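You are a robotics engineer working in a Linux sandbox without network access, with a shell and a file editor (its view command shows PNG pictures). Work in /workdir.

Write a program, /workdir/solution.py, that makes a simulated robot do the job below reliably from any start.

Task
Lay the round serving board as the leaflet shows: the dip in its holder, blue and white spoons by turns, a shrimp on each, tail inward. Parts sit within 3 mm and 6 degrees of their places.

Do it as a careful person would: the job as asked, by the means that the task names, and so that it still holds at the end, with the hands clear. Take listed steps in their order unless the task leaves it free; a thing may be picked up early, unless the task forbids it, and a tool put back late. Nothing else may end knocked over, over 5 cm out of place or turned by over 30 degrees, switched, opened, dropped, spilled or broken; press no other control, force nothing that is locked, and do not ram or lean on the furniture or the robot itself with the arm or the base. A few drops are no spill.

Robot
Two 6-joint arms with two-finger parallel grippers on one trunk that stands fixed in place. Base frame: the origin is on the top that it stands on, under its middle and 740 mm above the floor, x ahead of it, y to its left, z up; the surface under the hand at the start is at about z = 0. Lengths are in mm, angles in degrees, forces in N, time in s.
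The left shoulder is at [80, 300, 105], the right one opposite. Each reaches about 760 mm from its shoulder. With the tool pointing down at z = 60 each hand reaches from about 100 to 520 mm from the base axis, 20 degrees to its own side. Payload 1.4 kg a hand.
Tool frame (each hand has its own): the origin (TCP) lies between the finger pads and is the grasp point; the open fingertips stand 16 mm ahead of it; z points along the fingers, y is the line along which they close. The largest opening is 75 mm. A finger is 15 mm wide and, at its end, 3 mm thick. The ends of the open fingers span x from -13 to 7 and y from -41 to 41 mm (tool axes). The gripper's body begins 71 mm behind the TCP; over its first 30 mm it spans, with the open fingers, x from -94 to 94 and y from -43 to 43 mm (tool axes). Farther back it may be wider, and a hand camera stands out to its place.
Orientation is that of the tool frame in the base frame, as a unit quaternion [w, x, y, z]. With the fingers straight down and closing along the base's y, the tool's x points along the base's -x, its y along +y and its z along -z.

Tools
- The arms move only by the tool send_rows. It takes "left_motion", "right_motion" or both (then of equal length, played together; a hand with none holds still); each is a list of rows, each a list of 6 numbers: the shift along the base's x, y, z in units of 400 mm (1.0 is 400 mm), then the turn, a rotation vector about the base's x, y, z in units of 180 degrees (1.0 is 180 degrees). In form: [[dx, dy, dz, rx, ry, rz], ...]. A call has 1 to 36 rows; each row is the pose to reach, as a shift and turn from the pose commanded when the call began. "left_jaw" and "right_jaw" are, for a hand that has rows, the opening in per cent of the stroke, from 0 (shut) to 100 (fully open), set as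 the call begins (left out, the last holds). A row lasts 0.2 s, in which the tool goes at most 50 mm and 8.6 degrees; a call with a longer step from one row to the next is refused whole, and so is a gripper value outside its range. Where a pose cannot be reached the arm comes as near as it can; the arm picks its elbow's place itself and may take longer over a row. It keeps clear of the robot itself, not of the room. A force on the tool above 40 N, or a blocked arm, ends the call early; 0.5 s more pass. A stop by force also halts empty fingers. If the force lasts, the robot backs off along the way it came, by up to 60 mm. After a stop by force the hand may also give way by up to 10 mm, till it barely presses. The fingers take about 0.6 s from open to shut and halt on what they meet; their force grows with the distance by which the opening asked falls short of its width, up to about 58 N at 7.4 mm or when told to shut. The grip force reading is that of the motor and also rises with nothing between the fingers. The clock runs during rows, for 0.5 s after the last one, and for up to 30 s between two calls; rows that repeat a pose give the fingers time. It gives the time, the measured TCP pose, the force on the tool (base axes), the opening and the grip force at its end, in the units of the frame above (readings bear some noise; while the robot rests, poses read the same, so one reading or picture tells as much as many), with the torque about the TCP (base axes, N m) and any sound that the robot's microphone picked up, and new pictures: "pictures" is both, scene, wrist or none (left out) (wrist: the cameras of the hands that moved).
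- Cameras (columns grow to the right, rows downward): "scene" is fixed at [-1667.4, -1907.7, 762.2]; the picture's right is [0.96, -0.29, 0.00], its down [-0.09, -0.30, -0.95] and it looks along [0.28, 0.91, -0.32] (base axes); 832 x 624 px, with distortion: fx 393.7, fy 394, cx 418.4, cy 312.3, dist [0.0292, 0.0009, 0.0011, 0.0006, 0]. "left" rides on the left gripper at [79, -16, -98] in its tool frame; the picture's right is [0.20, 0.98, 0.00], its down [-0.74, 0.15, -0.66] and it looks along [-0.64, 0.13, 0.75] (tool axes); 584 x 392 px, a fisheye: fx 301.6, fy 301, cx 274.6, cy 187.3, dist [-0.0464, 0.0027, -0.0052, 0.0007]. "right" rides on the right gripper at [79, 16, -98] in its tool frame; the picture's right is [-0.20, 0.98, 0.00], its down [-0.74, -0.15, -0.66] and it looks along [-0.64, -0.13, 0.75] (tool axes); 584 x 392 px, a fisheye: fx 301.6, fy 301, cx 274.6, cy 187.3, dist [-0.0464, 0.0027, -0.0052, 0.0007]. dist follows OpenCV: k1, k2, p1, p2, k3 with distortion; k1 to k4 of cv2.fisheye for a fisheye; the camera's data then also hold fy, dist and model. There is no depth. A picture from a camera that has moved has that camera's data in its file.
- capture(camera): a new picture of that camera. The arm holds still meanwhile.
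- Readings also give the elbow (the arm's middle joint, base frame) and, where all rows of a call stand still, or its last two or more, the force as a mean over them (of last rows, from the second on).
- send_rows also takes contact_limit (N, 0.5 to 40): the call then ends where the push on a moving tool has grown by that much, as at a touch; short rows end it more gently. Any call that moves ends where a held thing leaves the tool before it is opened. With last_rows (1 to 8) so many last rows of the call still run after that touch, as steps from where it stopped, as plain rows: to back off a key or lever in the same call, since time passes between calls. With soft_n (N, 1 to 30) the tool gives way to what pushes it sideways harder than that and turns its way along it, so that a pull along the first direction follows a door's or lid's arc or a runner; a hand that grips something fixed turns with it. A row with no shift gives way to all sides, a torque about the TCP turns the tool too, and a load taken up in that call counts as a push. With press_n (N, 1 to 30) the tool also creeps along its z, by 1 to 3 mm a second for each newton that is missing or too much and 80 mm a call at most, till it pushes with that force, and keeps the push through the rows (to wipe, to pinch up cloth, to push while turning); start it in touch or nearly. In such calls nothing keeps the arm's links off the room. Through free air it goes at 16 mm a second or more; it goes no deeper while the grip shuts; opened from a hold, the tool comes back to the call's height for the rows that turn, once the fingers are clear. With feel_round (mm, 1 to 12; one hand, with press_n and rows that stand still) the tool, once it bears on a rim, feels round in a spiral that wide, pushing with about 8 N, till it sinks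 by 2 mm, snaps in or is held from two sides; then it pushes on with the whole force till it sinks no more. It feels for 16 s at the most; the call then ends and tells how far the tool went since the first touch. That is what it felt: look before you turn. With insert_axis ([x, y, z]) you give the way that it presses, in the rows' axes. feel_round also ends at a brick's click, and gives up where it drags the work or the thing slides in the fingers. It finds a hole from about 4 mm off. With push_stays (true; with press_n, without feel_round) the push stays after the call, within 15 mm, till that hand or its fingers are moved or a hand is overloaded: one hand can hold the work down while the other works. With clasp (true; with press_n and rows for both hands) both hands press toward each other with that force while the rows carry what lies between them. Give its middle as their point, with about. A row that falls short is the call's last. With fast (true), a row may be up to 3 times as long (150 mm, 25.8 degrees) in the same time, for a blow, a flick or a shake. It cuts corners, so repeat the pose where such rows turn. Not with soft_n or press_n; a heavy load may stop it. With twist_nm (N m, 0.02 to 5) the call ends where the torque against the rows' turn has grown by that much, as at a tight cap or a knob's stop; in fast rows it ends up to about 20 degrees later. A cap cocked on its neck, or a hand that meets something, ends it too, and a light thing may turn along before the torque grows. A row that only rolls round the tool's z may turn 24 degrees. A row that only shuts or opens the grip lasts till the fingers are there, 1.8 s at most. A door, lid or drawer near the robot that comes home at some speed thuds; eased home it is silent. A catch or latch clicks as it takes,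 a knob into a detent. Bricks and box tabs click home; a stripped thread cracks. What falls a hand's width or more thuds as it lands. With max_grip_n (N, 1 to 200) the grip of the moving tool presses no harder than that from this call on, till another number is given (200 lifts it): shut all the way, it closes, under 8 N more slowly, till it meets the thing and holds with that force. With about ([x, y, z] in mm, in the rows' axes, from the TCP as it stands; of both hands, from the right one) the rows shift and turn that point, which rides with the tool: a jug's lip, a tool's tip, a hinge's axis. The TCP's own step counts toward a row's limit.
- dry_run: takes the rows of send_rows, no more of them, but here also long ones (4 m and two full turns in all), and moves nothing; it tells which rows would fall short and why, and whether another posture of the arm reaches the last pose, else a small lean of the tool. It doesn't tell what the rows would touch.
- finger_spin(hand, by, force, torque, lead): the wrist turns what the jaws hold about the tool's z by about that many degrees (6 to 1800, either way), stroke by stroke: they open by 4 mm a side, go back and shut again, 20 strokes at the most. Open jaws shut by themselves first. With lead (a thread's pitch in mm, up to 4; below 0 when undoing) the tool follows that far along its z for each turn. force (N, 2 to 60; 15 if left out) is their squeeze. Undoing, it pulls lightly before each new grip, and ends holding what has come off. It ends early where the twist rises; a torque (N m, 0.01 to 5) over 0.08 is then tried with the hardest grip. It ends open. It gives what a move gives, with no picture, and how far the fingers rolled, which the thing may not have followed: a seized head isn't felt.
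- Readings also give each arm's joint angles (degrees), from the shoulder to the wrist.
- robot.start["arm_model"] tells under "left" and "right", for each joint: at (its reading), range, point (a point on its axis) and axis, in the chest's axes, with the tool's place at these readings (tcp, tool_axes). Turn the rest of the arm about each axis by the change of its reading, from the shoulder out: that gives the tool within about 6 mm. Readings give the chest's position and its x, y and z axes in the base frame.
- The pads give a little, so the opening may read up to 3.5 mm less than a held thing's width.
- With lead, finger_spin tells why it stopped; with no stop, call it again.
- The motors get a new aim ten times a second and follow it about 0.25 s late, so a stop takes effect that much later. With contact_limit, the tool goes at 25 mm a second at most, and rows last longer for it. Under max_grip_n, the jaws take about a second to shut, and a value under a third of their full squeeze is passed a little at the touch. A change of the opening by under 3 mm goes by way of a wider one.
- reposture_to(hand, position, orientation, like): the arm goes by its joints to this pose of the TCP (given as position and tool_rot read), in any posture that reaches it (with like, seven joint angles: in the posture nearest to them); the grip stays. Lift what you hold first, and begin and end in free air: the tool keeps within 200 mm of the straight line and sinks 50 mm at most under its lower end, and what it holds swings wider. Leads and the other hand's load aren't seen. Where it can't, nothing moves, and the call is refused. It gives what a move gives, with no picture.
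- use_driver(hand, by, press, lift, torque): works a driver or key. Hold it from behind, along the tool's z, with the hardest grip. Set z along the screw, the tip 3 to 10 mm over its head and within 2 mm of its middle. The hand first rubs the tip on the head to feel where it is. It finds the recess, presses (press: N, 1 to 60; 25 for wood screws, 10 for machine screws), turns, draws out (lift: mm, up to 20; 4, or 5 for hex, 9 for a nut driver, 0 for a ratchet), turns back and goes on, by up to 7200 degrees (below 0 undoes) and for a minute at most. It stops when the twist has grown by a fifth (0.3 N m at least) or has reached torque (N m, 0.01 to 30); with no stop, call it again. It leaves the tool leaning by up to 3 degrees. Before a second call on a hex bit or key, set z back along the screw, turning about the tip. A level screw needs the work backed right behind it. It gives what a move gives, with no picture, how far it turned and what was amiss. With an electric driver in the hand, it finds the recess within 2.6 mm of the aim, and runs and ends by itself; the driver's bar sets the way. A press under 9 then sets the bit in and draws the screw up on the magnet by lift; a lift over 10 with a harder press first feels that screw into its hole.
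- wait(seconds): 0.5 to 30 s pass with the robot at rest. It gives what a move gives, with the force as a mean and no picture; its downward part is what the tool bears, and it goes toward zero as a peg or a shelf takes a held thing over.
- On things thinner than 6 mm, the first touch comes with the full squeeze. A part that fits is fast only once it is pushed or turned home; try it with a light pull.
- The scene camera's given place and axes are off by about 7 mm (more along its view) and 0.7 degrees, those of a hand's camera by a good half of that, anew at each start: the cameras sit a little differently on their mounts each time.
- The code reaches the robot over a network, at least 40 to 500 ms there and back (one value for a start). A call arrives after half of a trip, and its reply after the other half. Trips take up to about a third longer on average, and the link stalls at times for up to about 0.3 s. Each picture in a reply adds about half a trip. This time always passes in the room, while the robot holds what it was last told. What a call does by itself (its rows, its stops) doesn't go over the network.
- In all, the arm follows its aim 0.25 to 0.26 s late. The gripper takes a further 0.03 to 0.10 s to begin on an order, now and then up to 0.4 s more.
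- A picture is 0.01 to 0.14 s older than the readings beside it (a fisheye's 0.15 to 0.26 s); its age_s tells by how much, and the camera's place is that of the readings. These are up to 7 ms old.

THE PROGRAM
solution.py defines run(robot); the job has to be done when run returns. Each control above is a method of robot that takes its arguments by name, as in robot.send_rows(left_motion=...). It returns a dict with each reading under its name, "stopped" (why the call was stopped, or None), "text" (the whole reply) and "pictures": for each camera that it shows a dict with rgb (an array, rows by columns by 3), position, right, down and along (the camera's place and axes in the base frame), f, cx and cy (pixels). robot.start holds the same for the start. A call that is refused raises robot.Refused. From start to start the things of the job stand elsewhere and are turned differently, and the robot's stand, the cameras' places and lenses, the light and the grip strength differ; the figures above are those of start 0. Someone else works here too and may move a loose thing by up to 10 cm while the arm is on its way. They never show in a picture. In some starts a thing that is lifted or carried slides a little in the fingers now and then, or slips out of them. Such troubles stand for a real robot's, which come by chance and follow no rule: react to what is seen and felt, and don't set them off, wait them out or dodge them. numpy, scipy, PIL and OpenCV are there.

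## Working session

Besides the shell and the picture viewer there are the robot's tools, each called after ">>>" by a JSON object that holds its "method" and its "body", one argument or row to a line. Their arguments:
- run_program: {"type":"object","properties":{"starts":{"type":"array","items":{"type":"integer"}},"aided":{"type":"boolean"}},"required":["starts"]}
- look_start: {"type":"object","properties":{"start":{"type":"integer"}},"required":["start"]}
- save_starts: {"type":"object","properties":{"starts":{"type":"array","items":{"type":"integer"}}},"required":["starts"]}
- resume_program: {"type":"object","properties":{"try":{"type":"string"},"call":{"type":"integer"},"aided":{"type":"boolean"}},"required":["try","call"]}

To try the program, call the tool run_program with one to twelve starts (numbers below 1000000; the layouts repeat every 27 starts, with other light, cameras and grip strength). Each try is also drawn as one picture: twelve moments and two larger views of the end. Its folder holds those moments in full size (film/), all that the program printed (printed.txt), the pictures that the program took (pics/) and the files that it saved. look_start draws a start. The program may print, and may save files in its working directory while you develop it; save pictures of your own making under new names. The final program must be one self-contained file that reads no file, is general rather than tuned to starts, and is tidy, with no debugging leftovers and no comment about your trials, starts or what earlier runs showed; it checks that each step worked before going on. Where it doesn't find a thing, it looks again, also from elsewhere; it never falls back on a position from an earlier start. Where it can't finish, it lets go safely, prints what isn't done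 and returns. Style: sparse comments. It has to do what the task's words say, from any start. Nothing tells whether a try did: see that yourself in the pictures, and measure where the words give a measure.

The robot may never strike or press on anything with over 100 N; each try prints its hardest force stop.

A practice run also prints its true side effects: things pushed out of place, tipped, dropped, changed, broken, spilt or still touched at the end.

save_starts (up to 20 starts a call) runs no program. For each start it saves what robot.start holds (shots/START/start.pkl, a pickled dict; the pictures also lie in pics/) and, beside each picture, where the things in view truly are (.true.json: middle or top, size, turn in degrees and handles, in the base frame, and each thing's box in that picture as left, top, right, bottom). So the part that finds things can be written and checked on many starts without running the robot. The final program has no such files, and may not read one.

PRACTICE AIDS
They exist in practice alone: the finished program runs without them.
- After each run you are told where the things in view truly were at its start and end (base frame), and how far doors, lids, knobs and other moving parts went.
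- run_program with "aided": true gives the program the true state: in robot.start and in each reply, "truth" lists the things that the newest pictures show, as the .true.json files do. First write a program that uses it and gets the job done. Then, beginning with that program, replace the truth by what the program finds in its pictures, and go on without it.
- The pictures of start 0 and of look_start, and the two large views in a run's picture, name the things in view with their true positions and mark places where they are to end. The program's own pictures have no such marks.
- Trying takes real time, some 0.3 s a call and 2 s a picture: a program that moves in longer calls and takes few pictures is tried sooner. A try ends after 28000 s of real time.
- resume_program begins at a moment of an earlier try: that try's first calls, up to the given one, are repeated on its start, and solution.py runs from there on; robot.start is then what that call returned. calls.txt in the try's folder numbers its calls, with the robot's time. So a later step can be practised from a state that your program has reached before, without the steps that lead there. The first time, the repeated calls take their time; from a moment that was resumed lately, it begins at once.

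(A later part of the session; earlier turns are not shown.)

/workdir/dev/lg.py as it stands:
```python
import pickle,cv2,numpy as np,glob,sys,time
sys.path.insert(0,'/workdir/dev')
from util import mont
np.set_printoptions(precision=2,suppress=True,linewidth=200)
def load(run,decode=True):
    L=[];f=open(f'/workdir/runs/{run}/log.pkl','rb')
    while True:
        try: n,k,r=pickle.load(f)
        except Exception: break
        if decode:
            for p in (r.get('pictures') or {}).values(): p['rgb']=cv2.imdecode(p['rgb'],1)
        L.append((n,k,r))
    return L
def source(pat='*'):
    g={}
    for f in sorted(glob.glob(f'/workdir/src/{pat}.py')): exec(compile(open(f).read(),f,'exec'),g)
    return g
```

```bash
cd /workdir && cat src/80_job.py dev/notes.py dev/rec.py dev/ed.py; ls dev
```

```text
# The job

NEAR_BOARD = np.array([4, 4, 1, .25, .25, 2])


def seat_pose(kind, seat):
    """A part's place, in the frame of the board."""
    if kind in ROUND:
        return shift(z=SEAT_FLOOR - 3 + 11 * (kind == "dip"))
    return turn(2, 60 * seat) @ shift(SEAT_RING, 0, SEAT_FLOOR + 20 * (kind == "shrimp"))


def spread(part, across, height, tilt, yaw):
    return np.array([across, across, height, tilt, tilt, .01 if part.kind in ROUND else yaw])


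def miss_of(kind, pose, target):
    if kind in ROUND:
        target = target @ turn(2, yaw_of(pose) - yaw_of(target))
    return between(pose, target)


class Job(Scene):
    def __init__(self, robot):
        super().__init__(robot)
        self.robot = robot
        self.first_blue = 0
        self.arm, self.load, self.held, self.source = self.arms[0], None, None, None
        self.last_seen = {}

    # Planning

    def goal(self, kind, seat):
        return self.board.pose @ seat_pose(kind, seat)

    def vacant(self, kind):
        seats = range(1 if kind in ROUND else 6)
        if "spoon" in kind:
            seats = seats[(self.first_blue + (kind == "white spoon")) % 2::2]
        return [seat for seat in seats if all(part.seat != seat for part in self.of(kind))]

    def beneath(self, pose):
        return [part for part in self.parts if apart(part.pose, pose) < 15]

    def efforts(self, kind, pose, opening, askew=False):
        """The cost of holding a part at this pose, for each arm and grip."""
        space = self.space(*self.beneath(pose))
        grips, awkward = grasps(kind, askew)
        return np.array([stances(space, arm, kind, pose, grips, opening)[1] for arm in self.arms]) + awkward / 2

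    def transfers(self, kind, parts, seats):
        """The cost of a transfer in one go, for each part, seat, arm and grip."""
        take = np.array([self.efforts(kind, part.pose, gape(kind)) for part in parts])
        return take[:, None] + [self.efforts(kind, self.goal(kind, seat), WIDTH[kind] + 8) for seat in seats]

    def choose_colours(self):
        blue, white = (np.minimum(self.transfers(kind, self.of(kind), range(6)).min((2, 3)), 30)
                       for kind in ("blue spoon", "white spoon"))
        self.first_blue = min((0, 1), key=lambda first: sum(
            cost[linear_sum_assignment(cost)].sum() for cost in (blue[:, first::2], white[:, 1 - first::2])))

    def plan(self, kind):
        """The next part to move, its seat, and the arm, grip and opening to take it with."""
        parts, seats = [part for part in self.of(kind) if part.seat is None], self.vacant(kind)
        if not parts:
            raise Trouble(f"a {kind} is not to be seen")
        costs = self.transfers(kind, parts, seats)
        ways = np.array([[apart(part.pose, self.goal(kind, seat)) for seat in seats] for part in parts])
        best = np.minimum(costs.min((2, 3)), 30) + np.sqrt(ways) / 5
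        i, j = min(zip(*linear_sum_assignment(best)), key=lambda pair: (
            apart(parts[pair[0]].pose, self.board.pose) > BOARD_RADIUS, best[pair]))
        note('plan', kind, parts[i].pose[:3, 3], 'seat', seats[j], costs[i, j].min(1))
        if costs[i, j].min() < np.inf:
            a, g = np.unravel_index(costs[i, j].argmin(), costs.shape[2:])
            return parts[i], seats[j], self.arms[a], grasps(kind)[0][g], gape(kind)
        for askew in (False, True):
            options = []
            for arm, cost in zip(self.arms, self.efforts(kind, parts[i].pose, gape(kind, askew), askew)):
                at = np.argsort(cost)[:min(8, np.isfinite(cost).sum())]
                if len(at):
                    options += [(*relay, arm) for relay in self.relays(parts[i], seats[j], arm, grasps(kind, askew)[0][at], cost[at])]
            if options:
                _, _, grip, arm = min(options, key=lambda option: option[0])
                return parts[i], seats[j], arm, grip, gape(kind, askew)
        raise Trouble(f"no hand can take the {kind}")

    def relays(self, part, seat, arm, grips, costs):
        """Free spots where the arm can put the part down, to be taken anew: cost, pose, grip."""
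        kind, space = part.kind, self.space(part)
        x, y, heading = np.random.default_rng(0).uniform((30, -480, 0), (540, 480, 360), (6000, 3)).T
        poses = shift(x, y + arm.foot[1, 3], REST_HEIGHT.get(kind, 0)) @ turn(2, heading)
        points = apply(poses, skin(kind)[::12])
        i, j = np.moveaxis(np.round((points - TABLE[0, 0]) / CELL).astype(int), -1, 0)[:2]
        free = cv2.erode(self.bare, np.ones((7, 7)))[i, j].min(1) > .5
        free[free] = space.tree.query(points[free], distance_upper_bound=20)[0].min(1) > 18
        onward = self.efforts(kind, self.goal(kind, seat), WIDTH[kind] + 8) + grasps(kind)[1] / 2
        options = []
        for pose in poses[free][:1200]:
            first = stances(space, arm, kind, pose, grips, gape(kind))[1] + costs
            if first.min() < np.inf:
                cost = min((stances(space, taker, kind, pose, grasps(kind)[0][put < np.inf], gape(kind))[1]
                            + put[put < np.inf]).min(initial=np.inf) for taker, put in zip(self.arms, onward))
                if cost < np.inf:
                    options.append((first.min() + cost + apart(pose, part.pose) / 300, pose, grips[first.argmin()]))
            if len(options) == 20:
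                break
        return options

    # Taking

    def forget(self, part):
        self.parts.remove(part)
        self.last_seen[part.kind] = part.middle * (1, 1, 0) + (0, 0, 15)
        self.unseat(part)

    def unseat(self, part):
        part.seat = None
        if part in self.board.riders:
            self.board.riders.remove(part)

    def locate(self, part, reaches):
        """Corrects the pose of a lying part by a new picture."""
        view = self.look(self.arm)
        height = 1.5 if part.kind == "shrimp" and reaches[0] > 8 else .5
        before = part.pose
        sights = adjust([view], {part: spread(part, 5, height, .2, 4)}, reaches, slack=RIGID)
        note(' locate', agreement(sights, part), between(before, part.pose), part)
        if agreement(sights, part) < .45:
            part.pose = before
            self.forget(part)
            raise Trouble(f"the {part.kind} is not where it was")
        return view

    def fetch(self, part, arm, grip, opening):
        kind, self.arm = part.kind, arm
        tool = stances(self.space(*self.beneath(part.pose)), arm, kind, part.pose, grip[None], opening)[0][0]
        grip = inv(part.pose) @ tool
        note(' fetch', arm.side, Rotation.from_matrix((grip @ DOWN)[:3, :3]).as_euler('ZXY', degrees=True), arm.solve(tool))
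        self.travel(arm, arm.solve(raised(arm, tool)), opening=opening)
        self.locate(part, (10, 5, 3, 2))
        arm.glide(raised(arm, part.pose @ grip, 25))
        for rise, tolerance in ((25, (3.5, 8, 4)), (0, (2, 1.5, 2.5))):
            for _ in range(6):
                view = self.locate(part, (8, 4, 2))
                miss = between(view.tool @ inv(grip), raised(arm, part.pose @ grip, rise) @ inv(grip))
                note('  miss', rise, miss)
                if (np.array([norm(miss[:2]), abs(miss[2]), norm(miss[3:])]) < tolerance).all():
                    break
                arm.correct(inv(grip), miss)
            if rise:
                arm.glide(part.pose @ grip)
        drive({arm: [arm.aim] * 2}, 0, max_grip_n=4.5 if kind == "shrimp" else 15)
        view = self.look(arm)
        self.unseat(part)
        self.load, self.source = part, part.pose
        sights = adjust([view], {part: spread(part, 3, .3, .5, 4)}, (10, 5, 3, 2), slack=RIGID)
        self.held = inv(view.tool) @ part.pose
        note(' closed', arm.opening, agreement(sights, part), between(np.eye(4), grip @ self.held), part)
        self.check_grip()
        arm.glide(raised(arm, view.tool))
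        part.hidden_below = -np.inf
        self.gauge()

    def check_grip(self):
        if self.arm.opening < WIDTH[self.load.kind] / 2:
            part, self.load = self.load, None
            self.forget(part)
            raise Trouble(f"the {part.kind} is not in the fingers")

    def gauge(self, with_board=False):
        """Measures the part in the fingers and, if asked, the board below it."""
        part, view = self.load, self.look(self.arm)
        part.pose = view.tool @ self.held
        self.check_grip()
        expected = part.pose
        steady = agreement(view.sights([part], 2), part)
        slid = agreement(adjust([view], {part: spread(part, 1.5, 2.5, 5, 2)}, (10, 5, 3, 2), slack=RIGID), part)
        slip = between(expected, part.pose)
        if slid > max(steady + .15, .6):
            self.held = inv(view.tool) @ part.pose
        part.pose = view.tool @ self.held
        if with_board:
            self.board.move(level(self.board.pose, 0))
            before = self.board.pose
            sights = adjust([view], {self.board: NEAR_BOARD, part: RIGID}, (8, 4, 2, 2), slack=RIGID)
        note(' gauge', self.arm.opening, steady, slid, slip, *([agreement(sights, self.board), between(before, self.board.pose)] if with_board else []), (part, self.board))
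        return view

    # Setting down

    def deliver(self, seat):
        arm, part = self.arm, self.load
        kind, grip = part.kind, inv(self.held)[None]
        target = self.goal(kind, seat)
        tool, cost = stances(self.space(part, *self.beneath(target)), arm, kind, target, grip, arm.opening + 4)
        if cost[0] == np.inf or arm.opening > WIDTH[kind] + 2:
            seat = None
            target = min(self.relays(part, self.seat, arm, grip, 0), key=lambda relay: relay[0], default=(0, self.source))[1]
            tool, _ = stances(self.space(part), arm, kind, target, grip, arm.opening + 4)
        note(' deliver', seat, target[:3, 3], arm.solve(tool[0]))
        support = [thing for thing in self.beneath(target) if thing is not part]
        self.travel(arm, arm.solve(raised(arm, tool[0])), [part], apply(self.held, skin(kind)[::10]))
        self.gauge(seat is not None)
        depth = 0 if seat is None else DEPTH[kind]

        def miss():
            aim = target if seat is None else self.goal(kind, seat)
            if support:
                aim = shift(*(support[0].pose - aim)[:2, 3]) @ aim
            return miss_of(kind, part.pose, aim)

        arm.glide(nudge(part.pose, miss() + np.eye(6)[2] * (depth + 6)) @ inv(part.pose) @ arm.tool())
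        if kind == "dip":
            part.hidden_below = target[2, 3] + depth
        for attempt in range(12):
            view = self.gauge(seat is not None)
            step = miss()
            aside, height = norm(step[:2]), -step[2]
            note('  miss', step)
            ease = 6 if seat is None else 1 + attempt / 12
            if aside < .7 * ease and abs(step[5]) < 1.5 * ease and height < 1.5 + attempt / 6:
                break
            if aside > 1.5 * ease and height > depth - 1:
                step[2] = min(step[2] + depth + 2, 1)
            step[2] = max(step[2], -7)
            arm.correct(inv(view.tool) @ part.pose, step)
        self.release()
        part.pose = level(part.pose, target[2, 3])
        view = self.look(arm)
        if seat is not None:
            adjust([view], {self.board: NEAR_BOARD, part: spread(part, 3, .3, .3, 4)}, (8, 4, 2), slack=RIGID)
            note(' set', attempt, miss_of(kind, self.goal(kind, seat), part.pose), (part, self.board))
            part.seat = seat
            self.board.riders.append(part)

    def release(self):
        arm, kind, self.load = self.arm, self.load.kind, None
        drive({arm: [arm.aim] * 2}, arm.opening + 5)
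        if kind == "shrimp":
            arm.glide(raised(arm, arm.tool(), 9))
        drive({arm: [arm.aim]}, arm.opening + 15)
        arm.glide(raised(arm, arm.tool()))

    # Checking

    def inspect(self):
        """Looks at the board from several sides. Parts that sit badly count as loose again."""
        board = self.board
        arm = min(self.arms, key=lambda arm: apart(arm.foot, board.pose) - 120 * (arm is self.arm))
        views = self.look_at(arm, board.middle, 230, 4)
        board.move(level(board.pose, 0))
        adjust(views, {board: lying(board)}, (8, 4, 2))
        sights = adjust(views, {board: RIGID} | {part: spread(part, 3, 2, 4, 5) for part in board.riders}, (5, 3, 2))
        for part in list(board.riders):
            miss = miss_of(part.kind, inv(self.goal(part.kind, part.seat)) @ part.pose, np.eye(4))
            note('inspect', part.kind, part.seat, agreement(sights, part), -miss, (part, board))
            if agreement(sights, part) < -.45:
                self.forget(part)
            elif norm(miss[:3]) > 92.5 or norm(miss[3:]) > 94.5:
                self.unseat(part)

    def back_off(self):
        for arm in self.arms:
            if arm.tool()[2, 3] < 100:
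                if self.load is None and arm.opening < 15:
                    drive({arm: [arm.aim]}, 30)
                arm.glide(raised(arm, arm.tool(), min(HOVER, 110 - arm.tool()[2, 3])))

    def work(self):
        self.survey()
        self.choose_colours()
        stage, troubles = "holder", 0
        for _ in range(50):
            try:
                kind = next((kind for kind in PARTS if self.vacant(kind)), None)
                if self.load is not None:
                    self.deliver(self.seat)
                elif kind != stage and kind != "white spoon":
                    self.inspect()
                    stage = next((kind for kind in PARTS if self.vacant(kind)), None)
                elif kind is None:
                    return
                else:
                    stage = kind
                    for lost in PARTS:
                        if len(self.of(lost)) < PARTS[lost]:
                            self.search(lost, self.last_seen.get(lost, self.board.middle), [])
                    part, self.seat, arm, grip, opening = self.plan(kind)
                    self.fetch(part, arm, grip, opening)
            except (Trouble, self.robot.Refused) as trouble:
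                note('TROUBLE', str(trouble))
                troubles += 1
                if troubles > 3:
                    raise
                self.back_off()


def run(robot):
    job = Job(robot)
    job.work()
    job.travel(job.arm, parked(job.arm))




np.set_printoptions(precision=1, suppress=True, linewidth=200)
_KIND={'board':'board','blue tasting':'blue spoon','white tasting':'white spoon','shrimp':'shrimp','holder':'holder','dip cup':'dip'}
_NF=None
def say(*a):
    global _NF
    _NF=_NF or open('notes.txt','w')
    print('[%d %.0fs]'%(_R.n,_R.last.get('time_s',0)),*[round(float(x),2) if isinstance(x,(float,np.floating)) else x for x in a],file=_NF,flush=True)
def versus(t,T=None):
    T=[x for x in (T or _R.last.get('truth') or []) if any(k in x['name'] and v==t.kind for k,v in _KIND.items())]
    if not T: return ''
    x=min(T,key=lambda x:norm(np.array(x['centre'])-t.middle))
    return 'est-true %s yaw %.1f tilt %.1f/%s z %s'%((t.middle-x['centre'])@turn(2,yaw_of(t.pose))[:3,:3],0 if t.kind in ROUND else wrap(yaw_of(t.pose)-x['yaw'],60 if t.kind=='board' else 360),tilt_of(t.pose),x['tilt'],x['foot_top_z'])
def relative(t,b):
    T=_R.last.get('truth') or [];B=[x for x in _R.seen if 'board' in x['name']][-1]
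    T=[x for x in T if any(k in x['name'] and v==t.kind for k,v in _KIND.items())]
    if not T: return ''
    dy=wrap(yaw_of(b.pose)-B['yaw'],60);m=apply(level(b.pose,0)@inv(b.pose),[t.pose[:3,3]+t.pose[:3,:3]@_OFF[t.kind]])[0]-b.pose[:3,3]*(1,1,0)+np.array(B['centre'])*(1,1,0)
    x=min(T,key=lambda x:norm(x['centre']-m))
    return '| err %s yaw %.1f true tilt %s z %s'%(m-x['centre'],0 if t.kind in ROUND else wrap(yaw_of(t.pose)-x['yaw']-dy),x['tilt'],x['foot_top_z'])
_OFF={'holder':(0,0,14),'dip':(0,0,20.5),'blue spoon':(25.7,0,17),'white spoon':(25.7,0,17),'shrimp':(-14,0,.5)}
def note(what,*a):
    if what=='survey':
        s,views=a;say('survey',len(views),'views',[(l.pose[:2,3],round(float(l.score),2)) for l in s.leaflets])
        for arm in s.arms: say(arm.side,arm.cal)
        for t in [s.board]+s.parts: say('  ',t.kind,t.pose[:3,3],yaw_of(t.pose),versus(t,_R.seen))
        _pk.dump([(x.cal,x.mount,x.grey) for x in s.arms],open('cal.pkl','wb'))
    elif what=='step':
        with open('steps.pkl','ab') as f: _pk.dump((_R.n,)+a,f)
    else: say(what,*[versus(x) if isinstance(x,Thing) else relative(*x) if isinstance(x,tuple) else x for x in a])


import pickle as _pk, time as _tm
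class _Rec:
    def __init__(s, robot):
        s._r = robot; s.start = robot.start; s.Refused = robot.Refused; s.t0 = _tm.time(); s.n = s.np = 0
        s.seen = []; s.last = robot.start; s.f = open('log.pkl', 'wb'); s.put('start', {}, robot.start)
    def put(s, name, kw, r):
        r = dict(r); s.seen += r.get('truth') or []
        if r.get('pictures'):
            s.np += len(r['pictures'])
            r['pictures'] = {c: {**p, 'rgb': cv2.imencode('.png', p['rgb'], [cv2.IMWRITE_PNG_COMPRESSION, 1])[1]} for c, p in r['pictures'].items()}
        _pk.dump((name, kw, r), s.f); s.f.flush()
    def __getattr__(s, name):
        def call(**kw):
            r = getattr(s._r, name)(**kw); s.n += 1; s.last = r; s.put(name, kw, r); return r
        return call
_run = run
def run(robot):
    global _R
    _R = _Rec(robot)
    try: _run(_R)
    finally: print('real %.0f s, cpu %.0f s, %d pics' % (_tm.time() - _R.t0, _tm.process_time(), _R.np))
import glob
def path(p): return glob.glob(f'/workdir/src/{p}*.py')[0] if isinstance(p,int) else p
def sub(p,a,b):
    p=path(p);s=open(p).read();assert s.count(a)==1,(p,a,s.count(a));open(p,'w').write(s.replace(a,b))
def span(p,a,b,new):
    p=path(p);s=open(p).read();assert s.count(a)==1,(p,a,s.count(a));i=s.index(a);j=s.index(b,i) if b else len(s);open(p,'w').write(s[:i]+new+s[j:])
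b1.py
b2.pkl
b2.py
b3.pkl
b3.py
b4.py
b5.py
b6.py
b7.py
b8.py
base.py
build.sh
c1.py
c2.py
c3.py
close.pkl
col.pkl
ed.py
ex1.py
ex10.py
ex2.py
ex3.py
ex4.py
ex5.py
ex6.py
ex7.py
ex8.py
ex9.py
f1.py
f2.py
fake.py
g1.py
g2.py
g3.py
g_012_start39.pkl
g_012_start40.pkl
g_012_start46.pkl
g_012_start53.pkl
g_014_start3.pkl
g_014_start6.pkl
g_015_start0.pkl
g_015_start10.pkl
g_015_start31.pkl
g_015_start38.pkl
h1.py
h2.py
h3.py
h4.py
j1.py
j10.py
j2.py
j3.py
j4.py
j5.py
j6.py
j7.py
j8.py
j9.py
k1.py
k2.py
kin.py
l1.py
l2.py
l3.py
layouts.py
leaf.py
lg.py
m1.py
mont.py
notes.py
nt.sh
p1.py
pv.py
r1.py
rec.py
s1.py
s2.py
s3.py
s39.pkl
s4.py
s40.pkl
s46.pkl
s5.py
s53.pkl
s6.py
sv.py
sy.pkl
t1.py
tr.py
util.py
v1.py
v2.py
v3.py
v4.py
v5.py
```

```bash
cd /workdir && cat dev/fake.py dev/sv.py dev/nt.sh dev/tr.py dev/pv.py
```

```text
from lg import *
G=source('[1-8]0*');globals().update(G)
import json,v2,traceback
v2.Thing=Thing
class Fake:
    class Refused(Exception): pass
    def __init__(s,start):
        s.start=start;s.q={};s.w={'left':75,'right':75};s.t=0;s.n=0
    def send_rows(s,pictures='none',**k):
        r={'stopped':None,'pictures':s.start['pictures']};s.n+=1
        for side,sg in(('left',1),('right',-1)):
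            if side+'_motion' not in k: continue
            P=last=links(s.q[side])[3]
            for x in k[side+'_motion']:
                T=nudge(P,np.array(x)*np.repeat([400,180],3));d=between(last,T);last=T
                assert norm(d[:3])<50 and norm(d[3:])<8.6,d
            s.t+=.5+.2*len(k[side+'_motion'])
            q=s.q[side]=joints_for(T);assert joint_room(q)>-3,q
            if side+'_jaw' in k: s.w[side]=k[side+'_jaw']*.75 or WIDTH[s.job.kind]+8*s.job.askew
            r[side+'_joint angles']=[-sg*q[0],q[1],0,q[2]+90,q[3],sg*q[4]+90,-sg*q[5]];r[side+'_position']=T[:3,3]+[60,300*sg,105];r[side+'_gripper_width']=s.w[side]
        return r
def layout(s):
    T=json.load(open(glob.glob(f'/workdir/shots/{s}/pics/*left*.true.json')[0]))['things']
    if s<12: T=T+[t for n,k,r in load('011_start%d'%(27+s),False) for t in r['truth']]
    o=v2.truth_things(T);B=[t for t in o if t.kind=='board'][0];o.remove(B)
    lf=[t for t in T if 'leaf' in t['name'] and abs(t['centre'][1]-B.pose[1,3])<150]
    L=Thing('leaflet',shift(*lf[0]['centre'][:2])@turn(2,lf[0]['yaw']+90)@shift(-90) if lf else shift(510,B.pose[1,3]-30*(s==26)))
    bare=np.ones(TABLE.shape[:2]);bare[TABLE[...,0]<40]=0
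    d=cKDTree(np.vstack([apply(t.pose,skin(t.kind)) for t in o+[B,L]])[:,:2]).query(TABLE[...,:2],distance_upper_bound=10)[0];bare[d<8]=0
    for t in T:
        if 'tray' in t['name']:
            p=apply(inv(shift(*t['centre'])@turn(2,t['yaw'])),TABLE.reshape(-1,3)).reshape(TABLE.shape);bare[(abs(p[...,:2])<np.array(t['size'][:2])/2).all(-1)]=0
    return o,B,L,bare
class V:
    def __init__(s,arm): s.tool=arm.tool()
    def sights(s,*a): return []
G['adjust']=lambda *a,**k:[];G['agreement']=lambda *a:1
class J(Job):
    def survey(s): s.parts,s.board,L,s.bare=layout(s.no);s.leaflets=[L]
    def search(s,*a): pass
    def vacant(s,k): return Job.vacant(s,k) if any(p.seat is None for p in s.of(k)) else []
    def look(s,arm): drive({arm:[arm.aim]});return V(arm)
    def fetch(s,part,arm,grip,opening):
        s.kind=part.kind;s.askew=part.kind not in ROUND and abs(wrap(yaw_of(grip),180))>10;Job.fetch(s,part,arm,grip,opening)
if __name__=='__main__':
  for no in [int(x) for x in sys.argv[1:]]:
    r=Fake(pickle.load(open(f'/workdir/shots/{no}/start.pkl','rb')));j=r.job=J(r);j.no=no;out=[]
    for a in j.arms: a.q=a.aim=r.q[a.side]=parked(a)
    def note(w,*a):
        if w=='TROUBLE': out.append('!!'+a[0])
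        if w==' deliver': out.append(j.load.kind[0]+j.arm.side[0].upper()+(str(a[0]) if a[0] is not None else str(a[1][:2].round())))
    G['note']=note;t=time.time()
    try: j.work()
    except Exception: traceback.print_exc(limit=-3)
    print(no,*out,'robot %.0f s, cpu %.0f'%(r.t,time.time()-t),flush=True)
"""scene of a logged run, with its saved calibration"""
from lg import *
G=source('[1-8]0*');globals().update(G);G['note']=lambda *a:0
class R: pass
def views_of(run,last=9999,first=0):
    L=load(run,False)[:last+1];r=R();r.start=L[0][2];r.Refused=Exception;S=Job(r);V={}
    for a,(c,m,g) in zip(S.arms,pickle.load(open(f'/workdir/runs/{run}/cal.pkl','rb'))): a.cal,a.mount,a.grey=c,m,g
    for i,(n,k,rep) in enumerate(L[1:],1):
        for a in S.arms:
            if a.side+'_motion' in k:
                P=links(a.aim)[3];rows=joints_for(np.array([nudge(P,np.array(x)*np.repeat([400,180],3)) for x in k[a.side+'_motion']]))
                a.read(rep,() if rep['stopped'] else rows);a.aim=a.q.copy() if rep['stopped'] else rows[-1]
        for a in S.arms:
            p=(rep.get('pictures') or {}).get(a.side)
            if p is not None and i>=first:
                v=View(a,{**p,'rgb':cv2.imdecode(p['rgb'],1)});v.mask(S.blocking(a));v.truth=rep.get('truth');v.i=i;V[i if i not in V else -i]=v
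    return S,V,L
def survey_end(run): return int(open(f'/workdir/runs/{run}/notes.txt').readline()[1:].split()[0])
def mosaic(views,area,h=0):
    tot=np.zeros(area.shape[:2]+(3,));W=np.zeros(area.shape[:2])
    for v in views:
        way=area+(0,0,h)-v.eye;near=(norm(way,axis=2)<560)&(-way[...,2]>.33*norm(way,axis=2));px=np.full(area.shape[:2]+(2,),-9.);px[near]=v.project(v.eye+way[near]);near&=sample(v.free,px)>.99
        w=near*(-way[...,2]*(300/norm(way,axis=2))**3/300)**2;tot+=w[...,None]*sample(v.rgb,px)/v.arm.grey*80;W+=w
    return np.clip(tot/(W[...,None]+1e-6),0,255).astype(np.uint8)
def overlay(v,things,reach=4,gain=1.2,zoom=1,centre=None):
    im=np.clip(v.rgb*gain,0,255).astype(np.uint8);c=np.array([292,196.]) if centre is None else v.project(centre);M=np.array([[zoom,0,292-zoom*c[0]],[0,zoom,196-zoom*c[1]]]);im=cv2.warpAffine(im,M,(584,392),flags=cv2.INTER_CUBIC)
    for t in things:
        for p in outline(v,t)[1]: cv2.circle(im,np.round((p*zoom+M[:,2])*8).astype(int),8,(255,0,0),-1,cv2.LINE_AA,3)
    for s in v.sights(things,reach):
        if s.count:
            for p in s.edges: cv2.circle(im,np.round((p*zoom+M[:,2])*8).astype(int),8,(0,255,0),-1,cv2.LINE_AA,3)
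    return im
KIND={'board':'board','blue tasting':'blue spoon','white tasting':'white spoon','shrimp':'shrimp','holder':'holder','dip cup':'dip'}
def kind_of(t): return next((v for k,v in KIND.items() if k in t['name']),None)
def true_thing(t):
    k=kind_of(t);z=t['foot_top_z'][0]+REST_HEIGHT.get(k,0)
    return Thing(k,shift(*t['centre'][:2],z)@turn(2,t['yaw'])@shift({'shrimp':14.5,'blue spoon':-25.5,'white spoon':-25.5}.get(k,0)))
def gauge_of(run,L):
    """true frame -> my frame, from the survey's notes"""
    import re
    T=[true_thing(t) for n,k,r in L[:survey_end(run)] for t in r['truth'] if kind_of(t)];A=[];B=[]
    for l in open(f'/workdir/runs/{run}/notes.txt'):
        m=re.match(r'\[\d+ \d+s\]    ([a-z ]+) \[([^\]]*)\]',l)
        if m:
            p=np.array(m[2].split(),float)[:2];c=[t.pose[:2,3] for t in T if t.kind==m[1]]
            if c: A.append(min(c,key=lambda x:norm(x-p)));B.append(p)
    M=cv2.estimateAffinePartial2D(np.array(A),np.array(B),ransacReprojThreshold=4)[0];c=np.mean(A,0)
    return shift(*(M@np.r_[c,1]))@turn(2,bearing(M[1,0],M[0,0]))@shift(*-c)
def nearest_true(v,kind,W):
    T=[true_thing(t) for t in v.truth if kind_of(t)==kind]
    for t in T: t.pose=W@t.pose
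    return min(T,key=lambda t:norm(t.pose[:3,3]-v.tool[:3,3]))
awk -v a=$2 -v b=$3 '{n=substr($1,2)+0; if(n>=a&&n<=b)print}' /workdir/runs/$1/notes.txt | sed 's/  */ /g; s/\[ /[/g; s/ \]/]/g; s/ [0-9]*s\]/]/; s/-0\. /0 /g; s/ 0\. / 0 /g' | cut -c1-${4:-200}
from lg import *
L=load(sys.argv[1],False);a,b=int(sys.argv[2]),int(sys.argv[3]);words=sys.argv[4].split(',')
last=[]
for i,(n,k,r) in enumerate(L[:b+1]):
    s='left' if 'left_motion' in k else 'right';o=[]
    for t in r.get('truth') or []:
        c=(t['name'][:12],)+tuple(int(x) for x in tuple(t['centre'])+(t['yaw'],t['tilt']))
        if any(w in t['name'] for w in words) and c not in last: o.append(c);last.append(c)
    if i>=a: print(i,r['time_s'],s[0],len(k.get(s+'_motion',[])),r[s+'_position'],r[s+'_ft_force'],r[s+'_gripper_width'],*o)
from lg import *
ims=[];C={}
for a in sys.argv[3:]:
    run,idx=a.split(':');L=C[run]=C.get(run) or load(run,False)
    for i in idx.split(','):
        for p in L[int(i)][2]['pictures'].values():
            im=cv2.imdecode(p['rgb'],1);cv2.putText(im,a.split(':')[0]+':'+i,(5,385),0,.6,(255,255,0),1);ims.append(im)
mont(ims,int(sys.argv[1]),float(sys.argv[2]))
```

```bash
cd /workdir && ls runs | tail -12; sh dev/nt.sh 017_start3 0 200 190 | head -150
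```

```text
015_start31
015_start38
016_start3
016_start7
016_start8
017_start0
017_start3
017_start7
017_start8
018_start0
018_start10
018_start3
[45] survey 38 views [(array([520., 236.]), 0.45)]
[45] left [0.3 0.4 0.1 -1.5 -0.6 -1.5 0 0 -0.1 0 0. 0.1 -0.1 1.3 -1. 0.1 -0.9 -0.2 -0.3 0.9 0 -0.]
[45] right [0.1 0.7 -0.2 -1.3 0 0.6 0.2 0.1 0.1 -0.1 -0.1 0.1 0 -1.3 -1.7 0 -0.9 -0.3 -0.3 1. -0.4 -0.]
[45] board [294.4 236.4 0.] 25.48 est-true [5.9 -2.4 -1.] yaw 0.5 tilt 0.1/0 z [0.0, 23.0]
[45] holder [585.2 514.6 -0.] 0.0 est-true [6.3 1.6 0.3] yaw 0.0 tilt 0.0/0 z [0.0, 28.0]
[45] dip [436.5 49.6 -0.] 0.0 est-true [6.5 -0.4 0.2] yaw 0.0 tilt 0.1/0 z [0.0, 41.0]
[45] blue spoon [178.8 544.7 -0.] -104.83 est-true [-2.1 4.8 -0.] yaw 0.2 tilt 0.0/0 z [0.0, 34.0]
[45] blue spoon [267.4 437.1 0.] 85.78 est-true [1.3 -6.2 -0.] yaw -0.2 tilt 0.1/0 z [0.0, 34.0]
[45] blue spoon [432.4 455.7 -0.] 112.7 est-true [-0.7 -5.6 -0.] yaw -0.3 tilt 0.0/0 z [0.0, 34.0]
[45] white spoon [144.2 731.3 0.] 24.71 est-true [6.4 0.5 0.] yaw -0.3 tilt 0.0/0 z [0.0, 34.0]
[45] white spoon [253.7 575.4 -0.] 87.88 est-true [1.4 -5.6 -0.1] yaw -0.1 tilt 0.1/0 z [0.0, 34.0]
[45] white spoon [347.5 665.6 0.] -86.06 est-true [-1.4 6.3 0.] yaw -0.1 tilt 0.1/0 z [0.0, 34.0]
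[45] shrimp [257.8 -14.3 16.6] -10.23 est-true [5.3 1. -0.4] yaw -0.2 tilt 0.0/0 z [4.0, 33.0]
[45] shrimp [241. -132.7 16.6] -62.03 est-true [2.4 5.1 -0.4] yaw -0.0 tilt 0.0/0 z [4.0, 33.0]
[45] shrimp [141.8 -47.4 16.7] 12.44 est-true [5.3 -1.5 -0.3] yaw 0.4 tilt 0.0/0 z [4.0, 33.0]
[45] shrimp [176.8 -147.8 16.9] 49.52 est-true [3.7 -4.6 -0.2] yaw -0.5 tilt 0.0/0 z [4.0, 33.0]
[45] shrimp [514.9 -73.8 13.3] 77.94 est-true [1.4 -7. 0.2] yaw -2.1 tilt 0.0/0 z [0.0, 29.0]
[45] shrimp [395.8 -65.2 13.3] 122.11 est-true [-3. -5.2 0.2] yaw -0.9 tilt 0.0/0 z [0.0, 29.0]
[45] plan holder [585.2 514.6 -0.] seat 0 [4. inf]
[45] fetch left [-30. 0 -40.] [28.2 57.6 -43.7 54. -32.5 53.]
[48] locate 0.97 [0.5 -1.1 0.5 0 0 0.] est-true [6.7 0.5 0.8] yaw 0.0 tilt 0.0/0 z [0.0, 28.0]
[50] locate 0.93 [-0.7 0.7 0.5 0 0. 0.] est-true [6. 1.2 1.3] yaw 0.0 tilt 0.0/0 z [0.0, 28.0]
[50] miss 25 [0.7 -2.1 -0.4 0 -0.2 -0.4]
[52] locate 0.98 [-0.9 0.3 0.6 0 0. -0.] est-true [5.1 1.5 1.9] yaw 0.0 tilt 0.0/0 z [0.0, 28.0]
[52] miss 0 [1.9 -0.5 3.1 0.1 -0.6 -0.3]
[54] locate 0.98 [-0.1 0 0.5 0 0. 0.] est-true [5. 1.5 2.4] yaw 0.0 tilt 0.1/0 z [0.0, 28.0]
[54] miss 0 [0.9 -0.1 2.7 0.2 -0.2 -0.2]
[56] locate 0.98 [-0.2 0.4 0.2 0.1 0.1 -0.] est-true [4.9 1.9 2.6] yaw 0.0 tilt 0.2/0 z [0.0, 28.0]
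[56] miss 0 [0.9 0.3 1.8 0.2 -0.2 -0.1]
[58] locate 0.98 [-0.4 -0.3 -0.1 0.1 0.1 -0.] est-true [4.6 1.5 2.5] yaw 0.0 tilt 0.3/0 z [0.0, 28.0]
[58] miss 0 [0 -0.5 1. 0.2 0 -0.]
[60] closed 56.6 0.93 [-0.1 0 1.2 0.4 0.2 -0.] est-true [4.6 1.4 2.7] yaw 0.0 tilt 0.7/0 z [0.0, 28.0]
[62] gauge 56.6 0.97 0.97 [-0.5 0.3 0.2 0 0.3 0.] | err [-2. 1.6 2.2] yaw 0.0 true tilt 1 z [51.0, 81.0]
[62] deliver 0 [294.4 236.4 17.] [-26.2 -27. 60.5 23.8 22.8 -28.2]
[64] gauge 56.3 0.93 0.96 [-1.4 -0.4 0.1 -0.1 0.1 0.] 0.86 [0.1 0.9 0.7 0.2 -0.2 0.1] | err [-1.7 -0.4 0.7] yaw 0.0 true tilt 0 z [76.0, 104.0]
[66] gauge 56.3 0.89 0.88 [-1. -0.3 0.1 -0.1 0.2 0.] 0.65 [-0.1 -0.5 0.8 0.2 0 0.1] | err [-1.8 -0.1 0.] yaw 0.0 true tilt 1 z [24.0, 53.0]
[66] miss [3. -1.9 -8.1 -0.1 -0.9 0.]
[68] gauge 56.3 0.85 0.88 [-1.1 -0.3 0.1 -0.1 0.2 0.] 0.63 [0.2 0.6 0.8 0.4 0 0.1] | err [-1.3 -0.3 0.8] yaw 0.0 true tilt 0 z [23.0, 52.0]
[68] miss [1.5 -0.6 -6.8 0 -0.9 0.]
[70] gauge 56.3 0.81 0.83 [-1.1 -0.3 0.1 -0.1 0.2 0.] 0.62 [-0.2 -0.5 0.8 0.3 0 -0.1] | err [-1.2 -0.4 0.7] yaw 0.0 true tilt 0 z [23.0, 52.0]
[70] miss [1.5 -0.6 -6.7 0 -0.9 0.]
[72] gauge 56.3 0.65 0.77 [0.7 0.5 -0.2 0 -0.1 -0.] 0.65 [0.1 -0.1 0.7 0.3 0 -0.] | err [-1.9 -0.8 -0.] yaw 0.0 true tilt 1 z [17.0, 47.0]
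[72] miss [1.4 -0.2 -1. -0.3 -2. 0.]
[74] gauge 56.3 0.67 0.74 [0.6 0.4 -0.2 0 -0.1 -0.] 0.65 [-0.2 -0.1 0.7 0.3 0.1 0.] | err [-1.1 -0.8 0.9] yaw 0.0 true tilt 1 z [17.0, 46.0]
[74] miss [0.5 -0.3 -0.9 -0.3 -1.8 0.]
[78] set 4 [1.5 1. -0.3 -0.2 0.1 -0.] | err [0.5 0 -0.3] yaw 0.0 true tilt 0 z [17.0, 45.0]
[86] inspect holder 0 0.98 [0.8 0.3 0.1 0.4 0.5 -0.] | err [-0.2 -0.4 0.1] yaw 0.0 true tilt 0 z [17.0, 45.0]
[86] plan dip [436.5 49.6 -0.] seat 0 [0.9 2.9]
[86] fetch left [-30. 0 -16.] [-34. 36.1 -15. 54.4 1.1 -2.2]
[88] locate 0.96 [0 0.2 0.1 0 -0.1 0.] est-true [6.5 -0.2 0.2] yaw 0.0 tilt 0.2/0 z [0.0, 41.0]
[90] locate 0.97 [0.5 0 0.1 0 -0.1 0.] est-true [6.9 -0.1 0.4] yaw 0.0 tilt 0.2/0 z [0.0, 41.0]
[90] miss 25 [0.6 0.5 0 -0.4 0.1 0.7]
[92] locate 0.94 [0.6 0 0.2 0 -0.1 0.] est-true [7.5 -0.1 0.6] yaw 0.0 tilt 0.3/0 z [0.0, 41.0]
[92] miss 0 [1.6 1.5 3.8 -0.2 -0.4 0.4]
[94] locate 0.98 [-0.8 -0.3 -0.1 0 -0.1 0.] est-true [6.6 -0.4 0.5] yaw 0.0 tilt 0.4/0 z [0.0, 41.0]
[94] miss 0 [-0.3 0.4 2.1 -0.4 0 0.2]
[96] locate 0.94 [0.4 0 0 0 -0.1 0.] est-true [7. -0.4 0.5] yaw 0.0 tilt 0.5/0 z [0.0, 41.0]
[96] miss 0 [1.4 -0.6 1.8 -0.6 -0.3 -0.1]
[98] locate 0.95 [-0.2 0.1 -0.2 0 0 0.] est-true [6.8 -0.4 0.2] yaw 0.0 tilt 0.5/0 z [0.0, 41.0]
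[98] miss 0 [1.5 -0.8 2. -0.7 -0.5 -0.1]
[100] locate 0.98 [0.2 -0.2 -0.1 0 0 0.] est-true [6.9 -0.6 0.2] yaw 0.0 tilt 0.6/0 z [0.0, 41.0]
[100] miss 0 [1.5 -0.9 1.1 -0.7 -0.5 -0.1]
[102] closed 47.4 0.9 [1.9 -1.2 0.7 -0.8 -0.7 -0.1] est-true [7.3 0.1 0.2] yaw 0.0 tilt 0.8/0 z [0.0, 41.0]
[104] gauge 47.4 0.8 0.81 [0.2 0 -0.1 -0.1 -0.2 0.] | err [0.7 -0.4 0.6] yaw 0.0 true tilt 1 z [56.0, 98.0]
[104] deliver 0 [293.8 236.1 28.] [-15.9 -10.3 35.7 51.4 -0.4 5.2]
[106] gauge 47.4 0.73 0.73 [0.2 0.1 -0.1 0.1 -0.3 0.] 0.79 [0.9 0.2 0.1 0 -0.1 0.1] | err [-0.1 -0.7 -0.8] yaw 0.0 true tilt 1 z [87.0, 129.0]
[108] gauge 47.4 0.97 0.97 [0.1 0 -0.1 -0.1 -0.2 0.] 0.83 [0 0.4 0.4 0.1 -0.1 -0.] | err [-0.1 -0.7 -1.] yaw 0.0 true tilt 1 z [49.0, 92.0]
[108] miss [1. 0.3 -21.5 0 -0.5 0.]
[110] gauge 47.4 0.96 0.97 [0.2 -0.1 -0.1 -0.1 -0.3 0.] 0.85 [0.1 -0.5 0.4 0 -0.2 -0.] | err [0.1 -0.1 -1.1] yaw 0.0 true tilt 2 z [42.0, 85.0]
[110] miss [0.1 -0.5 -14.4 -0.6 -1.7 0.]
[112] gauge 47.4 0.96 0.96 [-0.5 0.1 0.2 -0.1 0 0.] 0.86 [0 0.3 0.1 0 -0.2 0.] | err [0.3 -0.4 -0.6] yaw 0.0 true tilt 4 z [34.0, 80.0]
[112] miss [0.4 -0.3 -7.9 -0.9 -2.9 0.]
[114] gauge 47.4 0.95 0.95 [-0.3 0.1 0.1 -0.1 0 0.] 0.87 [0.2 0 0.3 0 -0.2 0.] | err [0.1 -0.6 -0.2] yaw 0.0 true tilt 5 z [27.0, 74.0]
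[114] miss [0 -0.2 -1.3 -1.1 -3.9 0.1]
[118] set 3 [1.1 1.2 -0.1 0 0 -0.] | err [-0.9 0.2 -0.6] yaw 0.0 true tilt 0 z [28.0, 69.0]
[126] inspect holder 0 0.9 [1.1 0.4 -0.4 0.3 -0.5 0.] | err [-0.2 -0.3 -0.4] yaw 0.0 true tilt 0 z [17.0, 45.0]
[126] inspect dip 0 0.99 [1.8 0.6 -0.3 0 -0.2 0.] | err [-0.7 0.3 -0.8] yaw 0.0 true tilt 0 z [28.0, 69.0]
[126] plan blue spoon [432.4 455.7 -0.] seat 0 [1.6 inf]
[126] fetch left [0 0 -8.] [24.7 32.1 -4.1 63.5 8.9 -86.2]
[128] locate 0.88 [-0.4 0.5 -0.1 0 0 -0.1] est-true [0 -5.4 -0.1] yaw -0.4 tilt 0.0/0 z [0.0, 34.0]
[130] locate 0.95 [0.7 -0.5 0.1 0 0. 0.1] est-true [-0.8 -5.8 0.] yaw -0.2 tilt 0.0/0 z [0.0, 34.0]
[130] miss 25 [0.6 2.4 0.5 0.4 0 0.7]
[132] locate 0.84 [0.2 -1. 0.1 0.1 0 -0.1] est-true [-1.8 -5.6 0.1] yaw -0.3 tilt 0.0/0 z [0.0, 34.0]
[132] miss 0 [0.9 0.9 1.7 0.4 -0.4 0.1]
[134] locate 0.88 [0.2 -0.1 0 0. 0 0.3] est-true [-2. -5.7 0.1] yaw -0.1 tilt 0.1/0 z [0.0, 34.0]
[134] miss 0 [1.1 0.8 1.7 0.5 -0.4 0.3]
[136] locate 0.91 [-0.4 -0.2 0 0.1 0 -0.2] est-true [-2.1 -5.3 0.2] yaw -0.2 tilt 0.1/0 z [0.0, 34.0]
[136] miss 0 [0.2 0.3 1.7 0.5 -0.3 -0.1]
[138] locate 0.87 [0.3 0.4 0.1 0.1 0 0.2] est-true [-1.9 -5.6 0.3] yaw -0.1 tilt 0.2/0 z [0.0, 34.0]
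[138] miss 0 [0.2 0.3 1.8 0.4 -0.3 0.]
[140] locate 0.88 [0.2 0 0 0. 0 -0.1] est-true [-2. -5.8 0.3] yaw -0.2 tilt 0.3/0 z [0.0, 34.0]
[140] miss 0 [0.4 0.3 1.8 0.5 -0.3 -0.1]
[142] locate 0.86 [0. 0 0. 0.1 0 -0.] est-true [-2. -5.8 0.3] yaw -0.2 tilt 0.3/0 z [0.0, 34.0]
[142] miss 0 [0.5 0.3 1.8 0.5 -0.3 -0.]
[145] closed 42.9 0.91 [0.4 -0.5 1.8 -0.6 -0.4 0.] est-true [-2. -6.3 0.3] yaw 0.8 tilt 0.4/0 z [0.0, 34.0]
[147] gauge 42.9 0.91 0.96 [-0.9 0.6 -0.9 0 0.5 -0.8] | err [-0.7 0.7 -0.2] yaw 0.3 true tilt 1 z [56.0, 91.0]
[147] deliver 0 [383.1 278.5 20.] [-3. 16.2 14.8 54.5 4.6 -26.4]
[149] gauge 42.9 0.68 0.91 [0.3 0.3 -0.5 -1.9 0.9 -0.7] 0.82 [0.3 -0.2 -0.1 0.2 0.1 0.1] | err [0. 0.8 -0.9] yaw -0.8 true tilt 2 z [75.0, 112.0]
[151] gauge 42.9 0.89 0.89 [0.4 0.4 -0.2 0.9 -0.3 -0.1] 0.83 [0.3 0.7 0.3 0.3 -0.1 -0.] | err [0 0.1 -2.] yaw -1.1 true tilt 2 z [27.0, 64.0]
[151] miss [0.8 -0.6 -7.2 0.1 -0.6 0.1]
[153] gauge 42.9 0.91 0.91 [0.2 0.3 0 1. -0.3 -0.1] 0.82 [-0.2 0.2 0.1 0.4 0 0.] | err [0. 0.7 -2.2] yaw -0.9 true tilt 2 z [21.0, 57.0]
[153] miss [-0.1 -0.1 -0.4 0.2 -1.3 -0.1]
[157] set 1 [-1.2 -0.4 0 -0.4 0 0.4] | err [-1.8 -0.5 2.9] yaw -0.6 true tilt 0 z [17.0, 51.0]
[157] plan blue spoon [178.8 544.7 -0.] seat 2 [1.6 inf]
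[157] fetch left [180. 0 -0.] [64.9 13.1 23.3 55. 1.4 -8.5]
[159] locate 0.95 [0. -0.2 0 0 0 -0.1] est-true [-1.9 4.9 0.] yaw 0.1 tilt 0.0/0 z [0.0, 34.0]
[161] locate 0.96 [0.5 0.7 -0.2 -0.1 0 0.1] est-true [-2.7 5.2 -0.2] yaw 0.1 tilt 0.1/0 z [0.0, 34.0]
[161] miss 25 [0.3 0.8 -0.6 0 -0.3 0.3]
[163] locate 0.97 [-0.1 -0.8 0 0 0 0.1] est-true [-2. 5.3 -0.2] yaw 0.2 tilt 0.1/0 z [0.0, 34.0]
[163] miss 0 [0 0 0.3 0 -0.3 0.4]
[165] closed 42.9 0.97 [-0.2 0.4 0.3 0.3 0.2 -0.1] est-true [-3.1 5.2 -0.2] yaw -0.2 tilt 0.1/0 z [0.0, 34.0]
[167] gauge 42.9 0.97 0.97 [-0.2 -0.1 0 -0.3 -0.8 0.6] | err [-2.5 1.2 -2.1] yaw -0.8 true tilt 0 z [59.0, 93.0]
[167] deliver 2 [214.5 291.8 20.1] [-10.7 -14.3 46.1 60.3 1. 25.3]
[169] gauge 42.9 0.97 0.97 [0. 0.2 0.2 0.2 0.3 0.4] 0.81 [-1.5 0.3 0.1 0.2 0 -0.3] | err [0.7 -0.4 -1.3] yaw -0.9 true tilt 1 z [80.0, 116.0]
[171] gauge 42.9 0.95 0.96 [0.3 0.1 -0.1 0.1 0.6 0.5] 0.64 [1. 0.8 0.2 0.2 0.1 0.2] | err [-0.1 -1.4 -1.7] yaw -1.0 true tilt 0 z [29.0, 65.0]
[171] miss [0 0.2 -8.4 0 0. -0.]
[173] gauge 42.9 0.97 0.95 [0.4 0.3 -0.1 0.9 -0.2 0.1] 0.63 [-0.4 -0.1 0.2 0.2 0.1 0.] | err [-0.1 -1.5 -1.8] yaw -1.0 true tilt 1 z [22.0, 59.0]
[173] miss [-0.6 0.2 -1.6 -0.2 -1.6 -0.]
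[177] set 1 [-0.2 0.9 -0.4 -0.1 0.1 -0.9] | err [-2. 0.2 2.6] yaw 0.1 true tilt 0 z [17.0, 51.0]
[177] plan blue spoon [267.4 437.1 0.] seat 4 [1.5 inf]
[177] fetch left [0. 0 -0.] [39.7 6. 32.2 53.7 1. -44.3]
[179] locate 0.89 [0.3 0.4 -0.1 0 0 0.1] est-true [1.7 -6.4 -0.1] yaw -0.1 tilt 0.1/0 z [0.0, 34.0]
[181] locate 0.9 [-0.1 -0.5 -0.1 0 0 0.2] est-true [1.2 -6.3 -0.2] yaw 0.1 tilt 0.1/0 z [0.0, 34.0]
[181] miss 25 [0.1 0 0.7 0.2 -0.3 0.6]
[183] locate 0.84 [0.5 -0.9 0.1 0 0 -0.2] est-true [0.3 -6.9 -0.2] yaw -0.1 tilt 0.1/0 z [0.0, 34.0]
[183] miss 0 [0.4 -0.7 0.6 0.2 -0.2 0.2]
[185] closed 42.9 0.86 [-0.6 -0.6 0.6 -0.3 -0.4 0.5] est-true [0.4 -7. -0.1] yaw 0.2 tilt 0.1/0 z [0.0, 34.0]
[187] gauge 42.9 0.81 0.95 [-0.6 0.3 -0.6 -0.2 -0.3 -0.6] | err [-0.1 -1. -1.2] yaw -0.3 true tilt 0 z [57.0, 92.0]
[187] deliver 4 [287. 139.6 20.1] [-42.8 9.9 22.8 59. 0.5 53.9]
[189] gauge 42.9 0.89 0.91 [0.4 -0.1 -0.5 1.3 0 -0.6] 0.74 [0.4 -1.2 0 0.1 -0.3 -0.] | err [-0.1 0.3 -0.4] yaw -0.1 true tilt 0 z [84.0, 119.0]
[191] gauge 42.9 0.81 0.89 [0.7 -0.4 -0.8 0.9 -0.5 -0.8] 0.72 [-0.1 -0.2 0.1 0 -0.1 -0.] | err [-0.7 0.1 0.1] yaw 0.5 true tilt 0 z [27.0, 62.0]
[191] miss [0.5 -1.4 -7.1 0 -0.2 -0.5]
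[193] gauge 42.9 0.8 0.9 [0.7 -0.3 -0.6 1. -0.4 -0.8] 0.74 [0.2 0.2 0.2 0.1 -0.2 0.1] | err [0.3 -0.2 -0.4] yaw -0.0 true tilt 1 z [20.0, 55.0]
[193] miss [-0.3 0.8 -0.6 -0.1 -0.9 0.]
[195] gauge 42.9 0.8 0.87 [0.6 -0.3 -0.7 1. -0.2 -0.8] 0.72 [-0.1 -0.3 0.1 0 -0.2 -0.] | err [0.2 -0.1 -0.4] yaw 0.0 true tilt 1 z [20.0, 55.0]
[195] miss [-0.3 0.8 -0.6 -0.1 -0.9 -0.]
[197] gauge 42.9 0.81 0.91 [0.6 -0.2 -0.7 1.2 -0.3 -0.8] 0.71 [-0.1 -0.4 -0.2 0 -0.1 0.] | err [0.2 0.2 0.1] yaw 0.0 true tilt 1 z [20.0, 55.0]
[197] miss [-0.2 0.4 -0.2 -0.2 -1. -0.]
```

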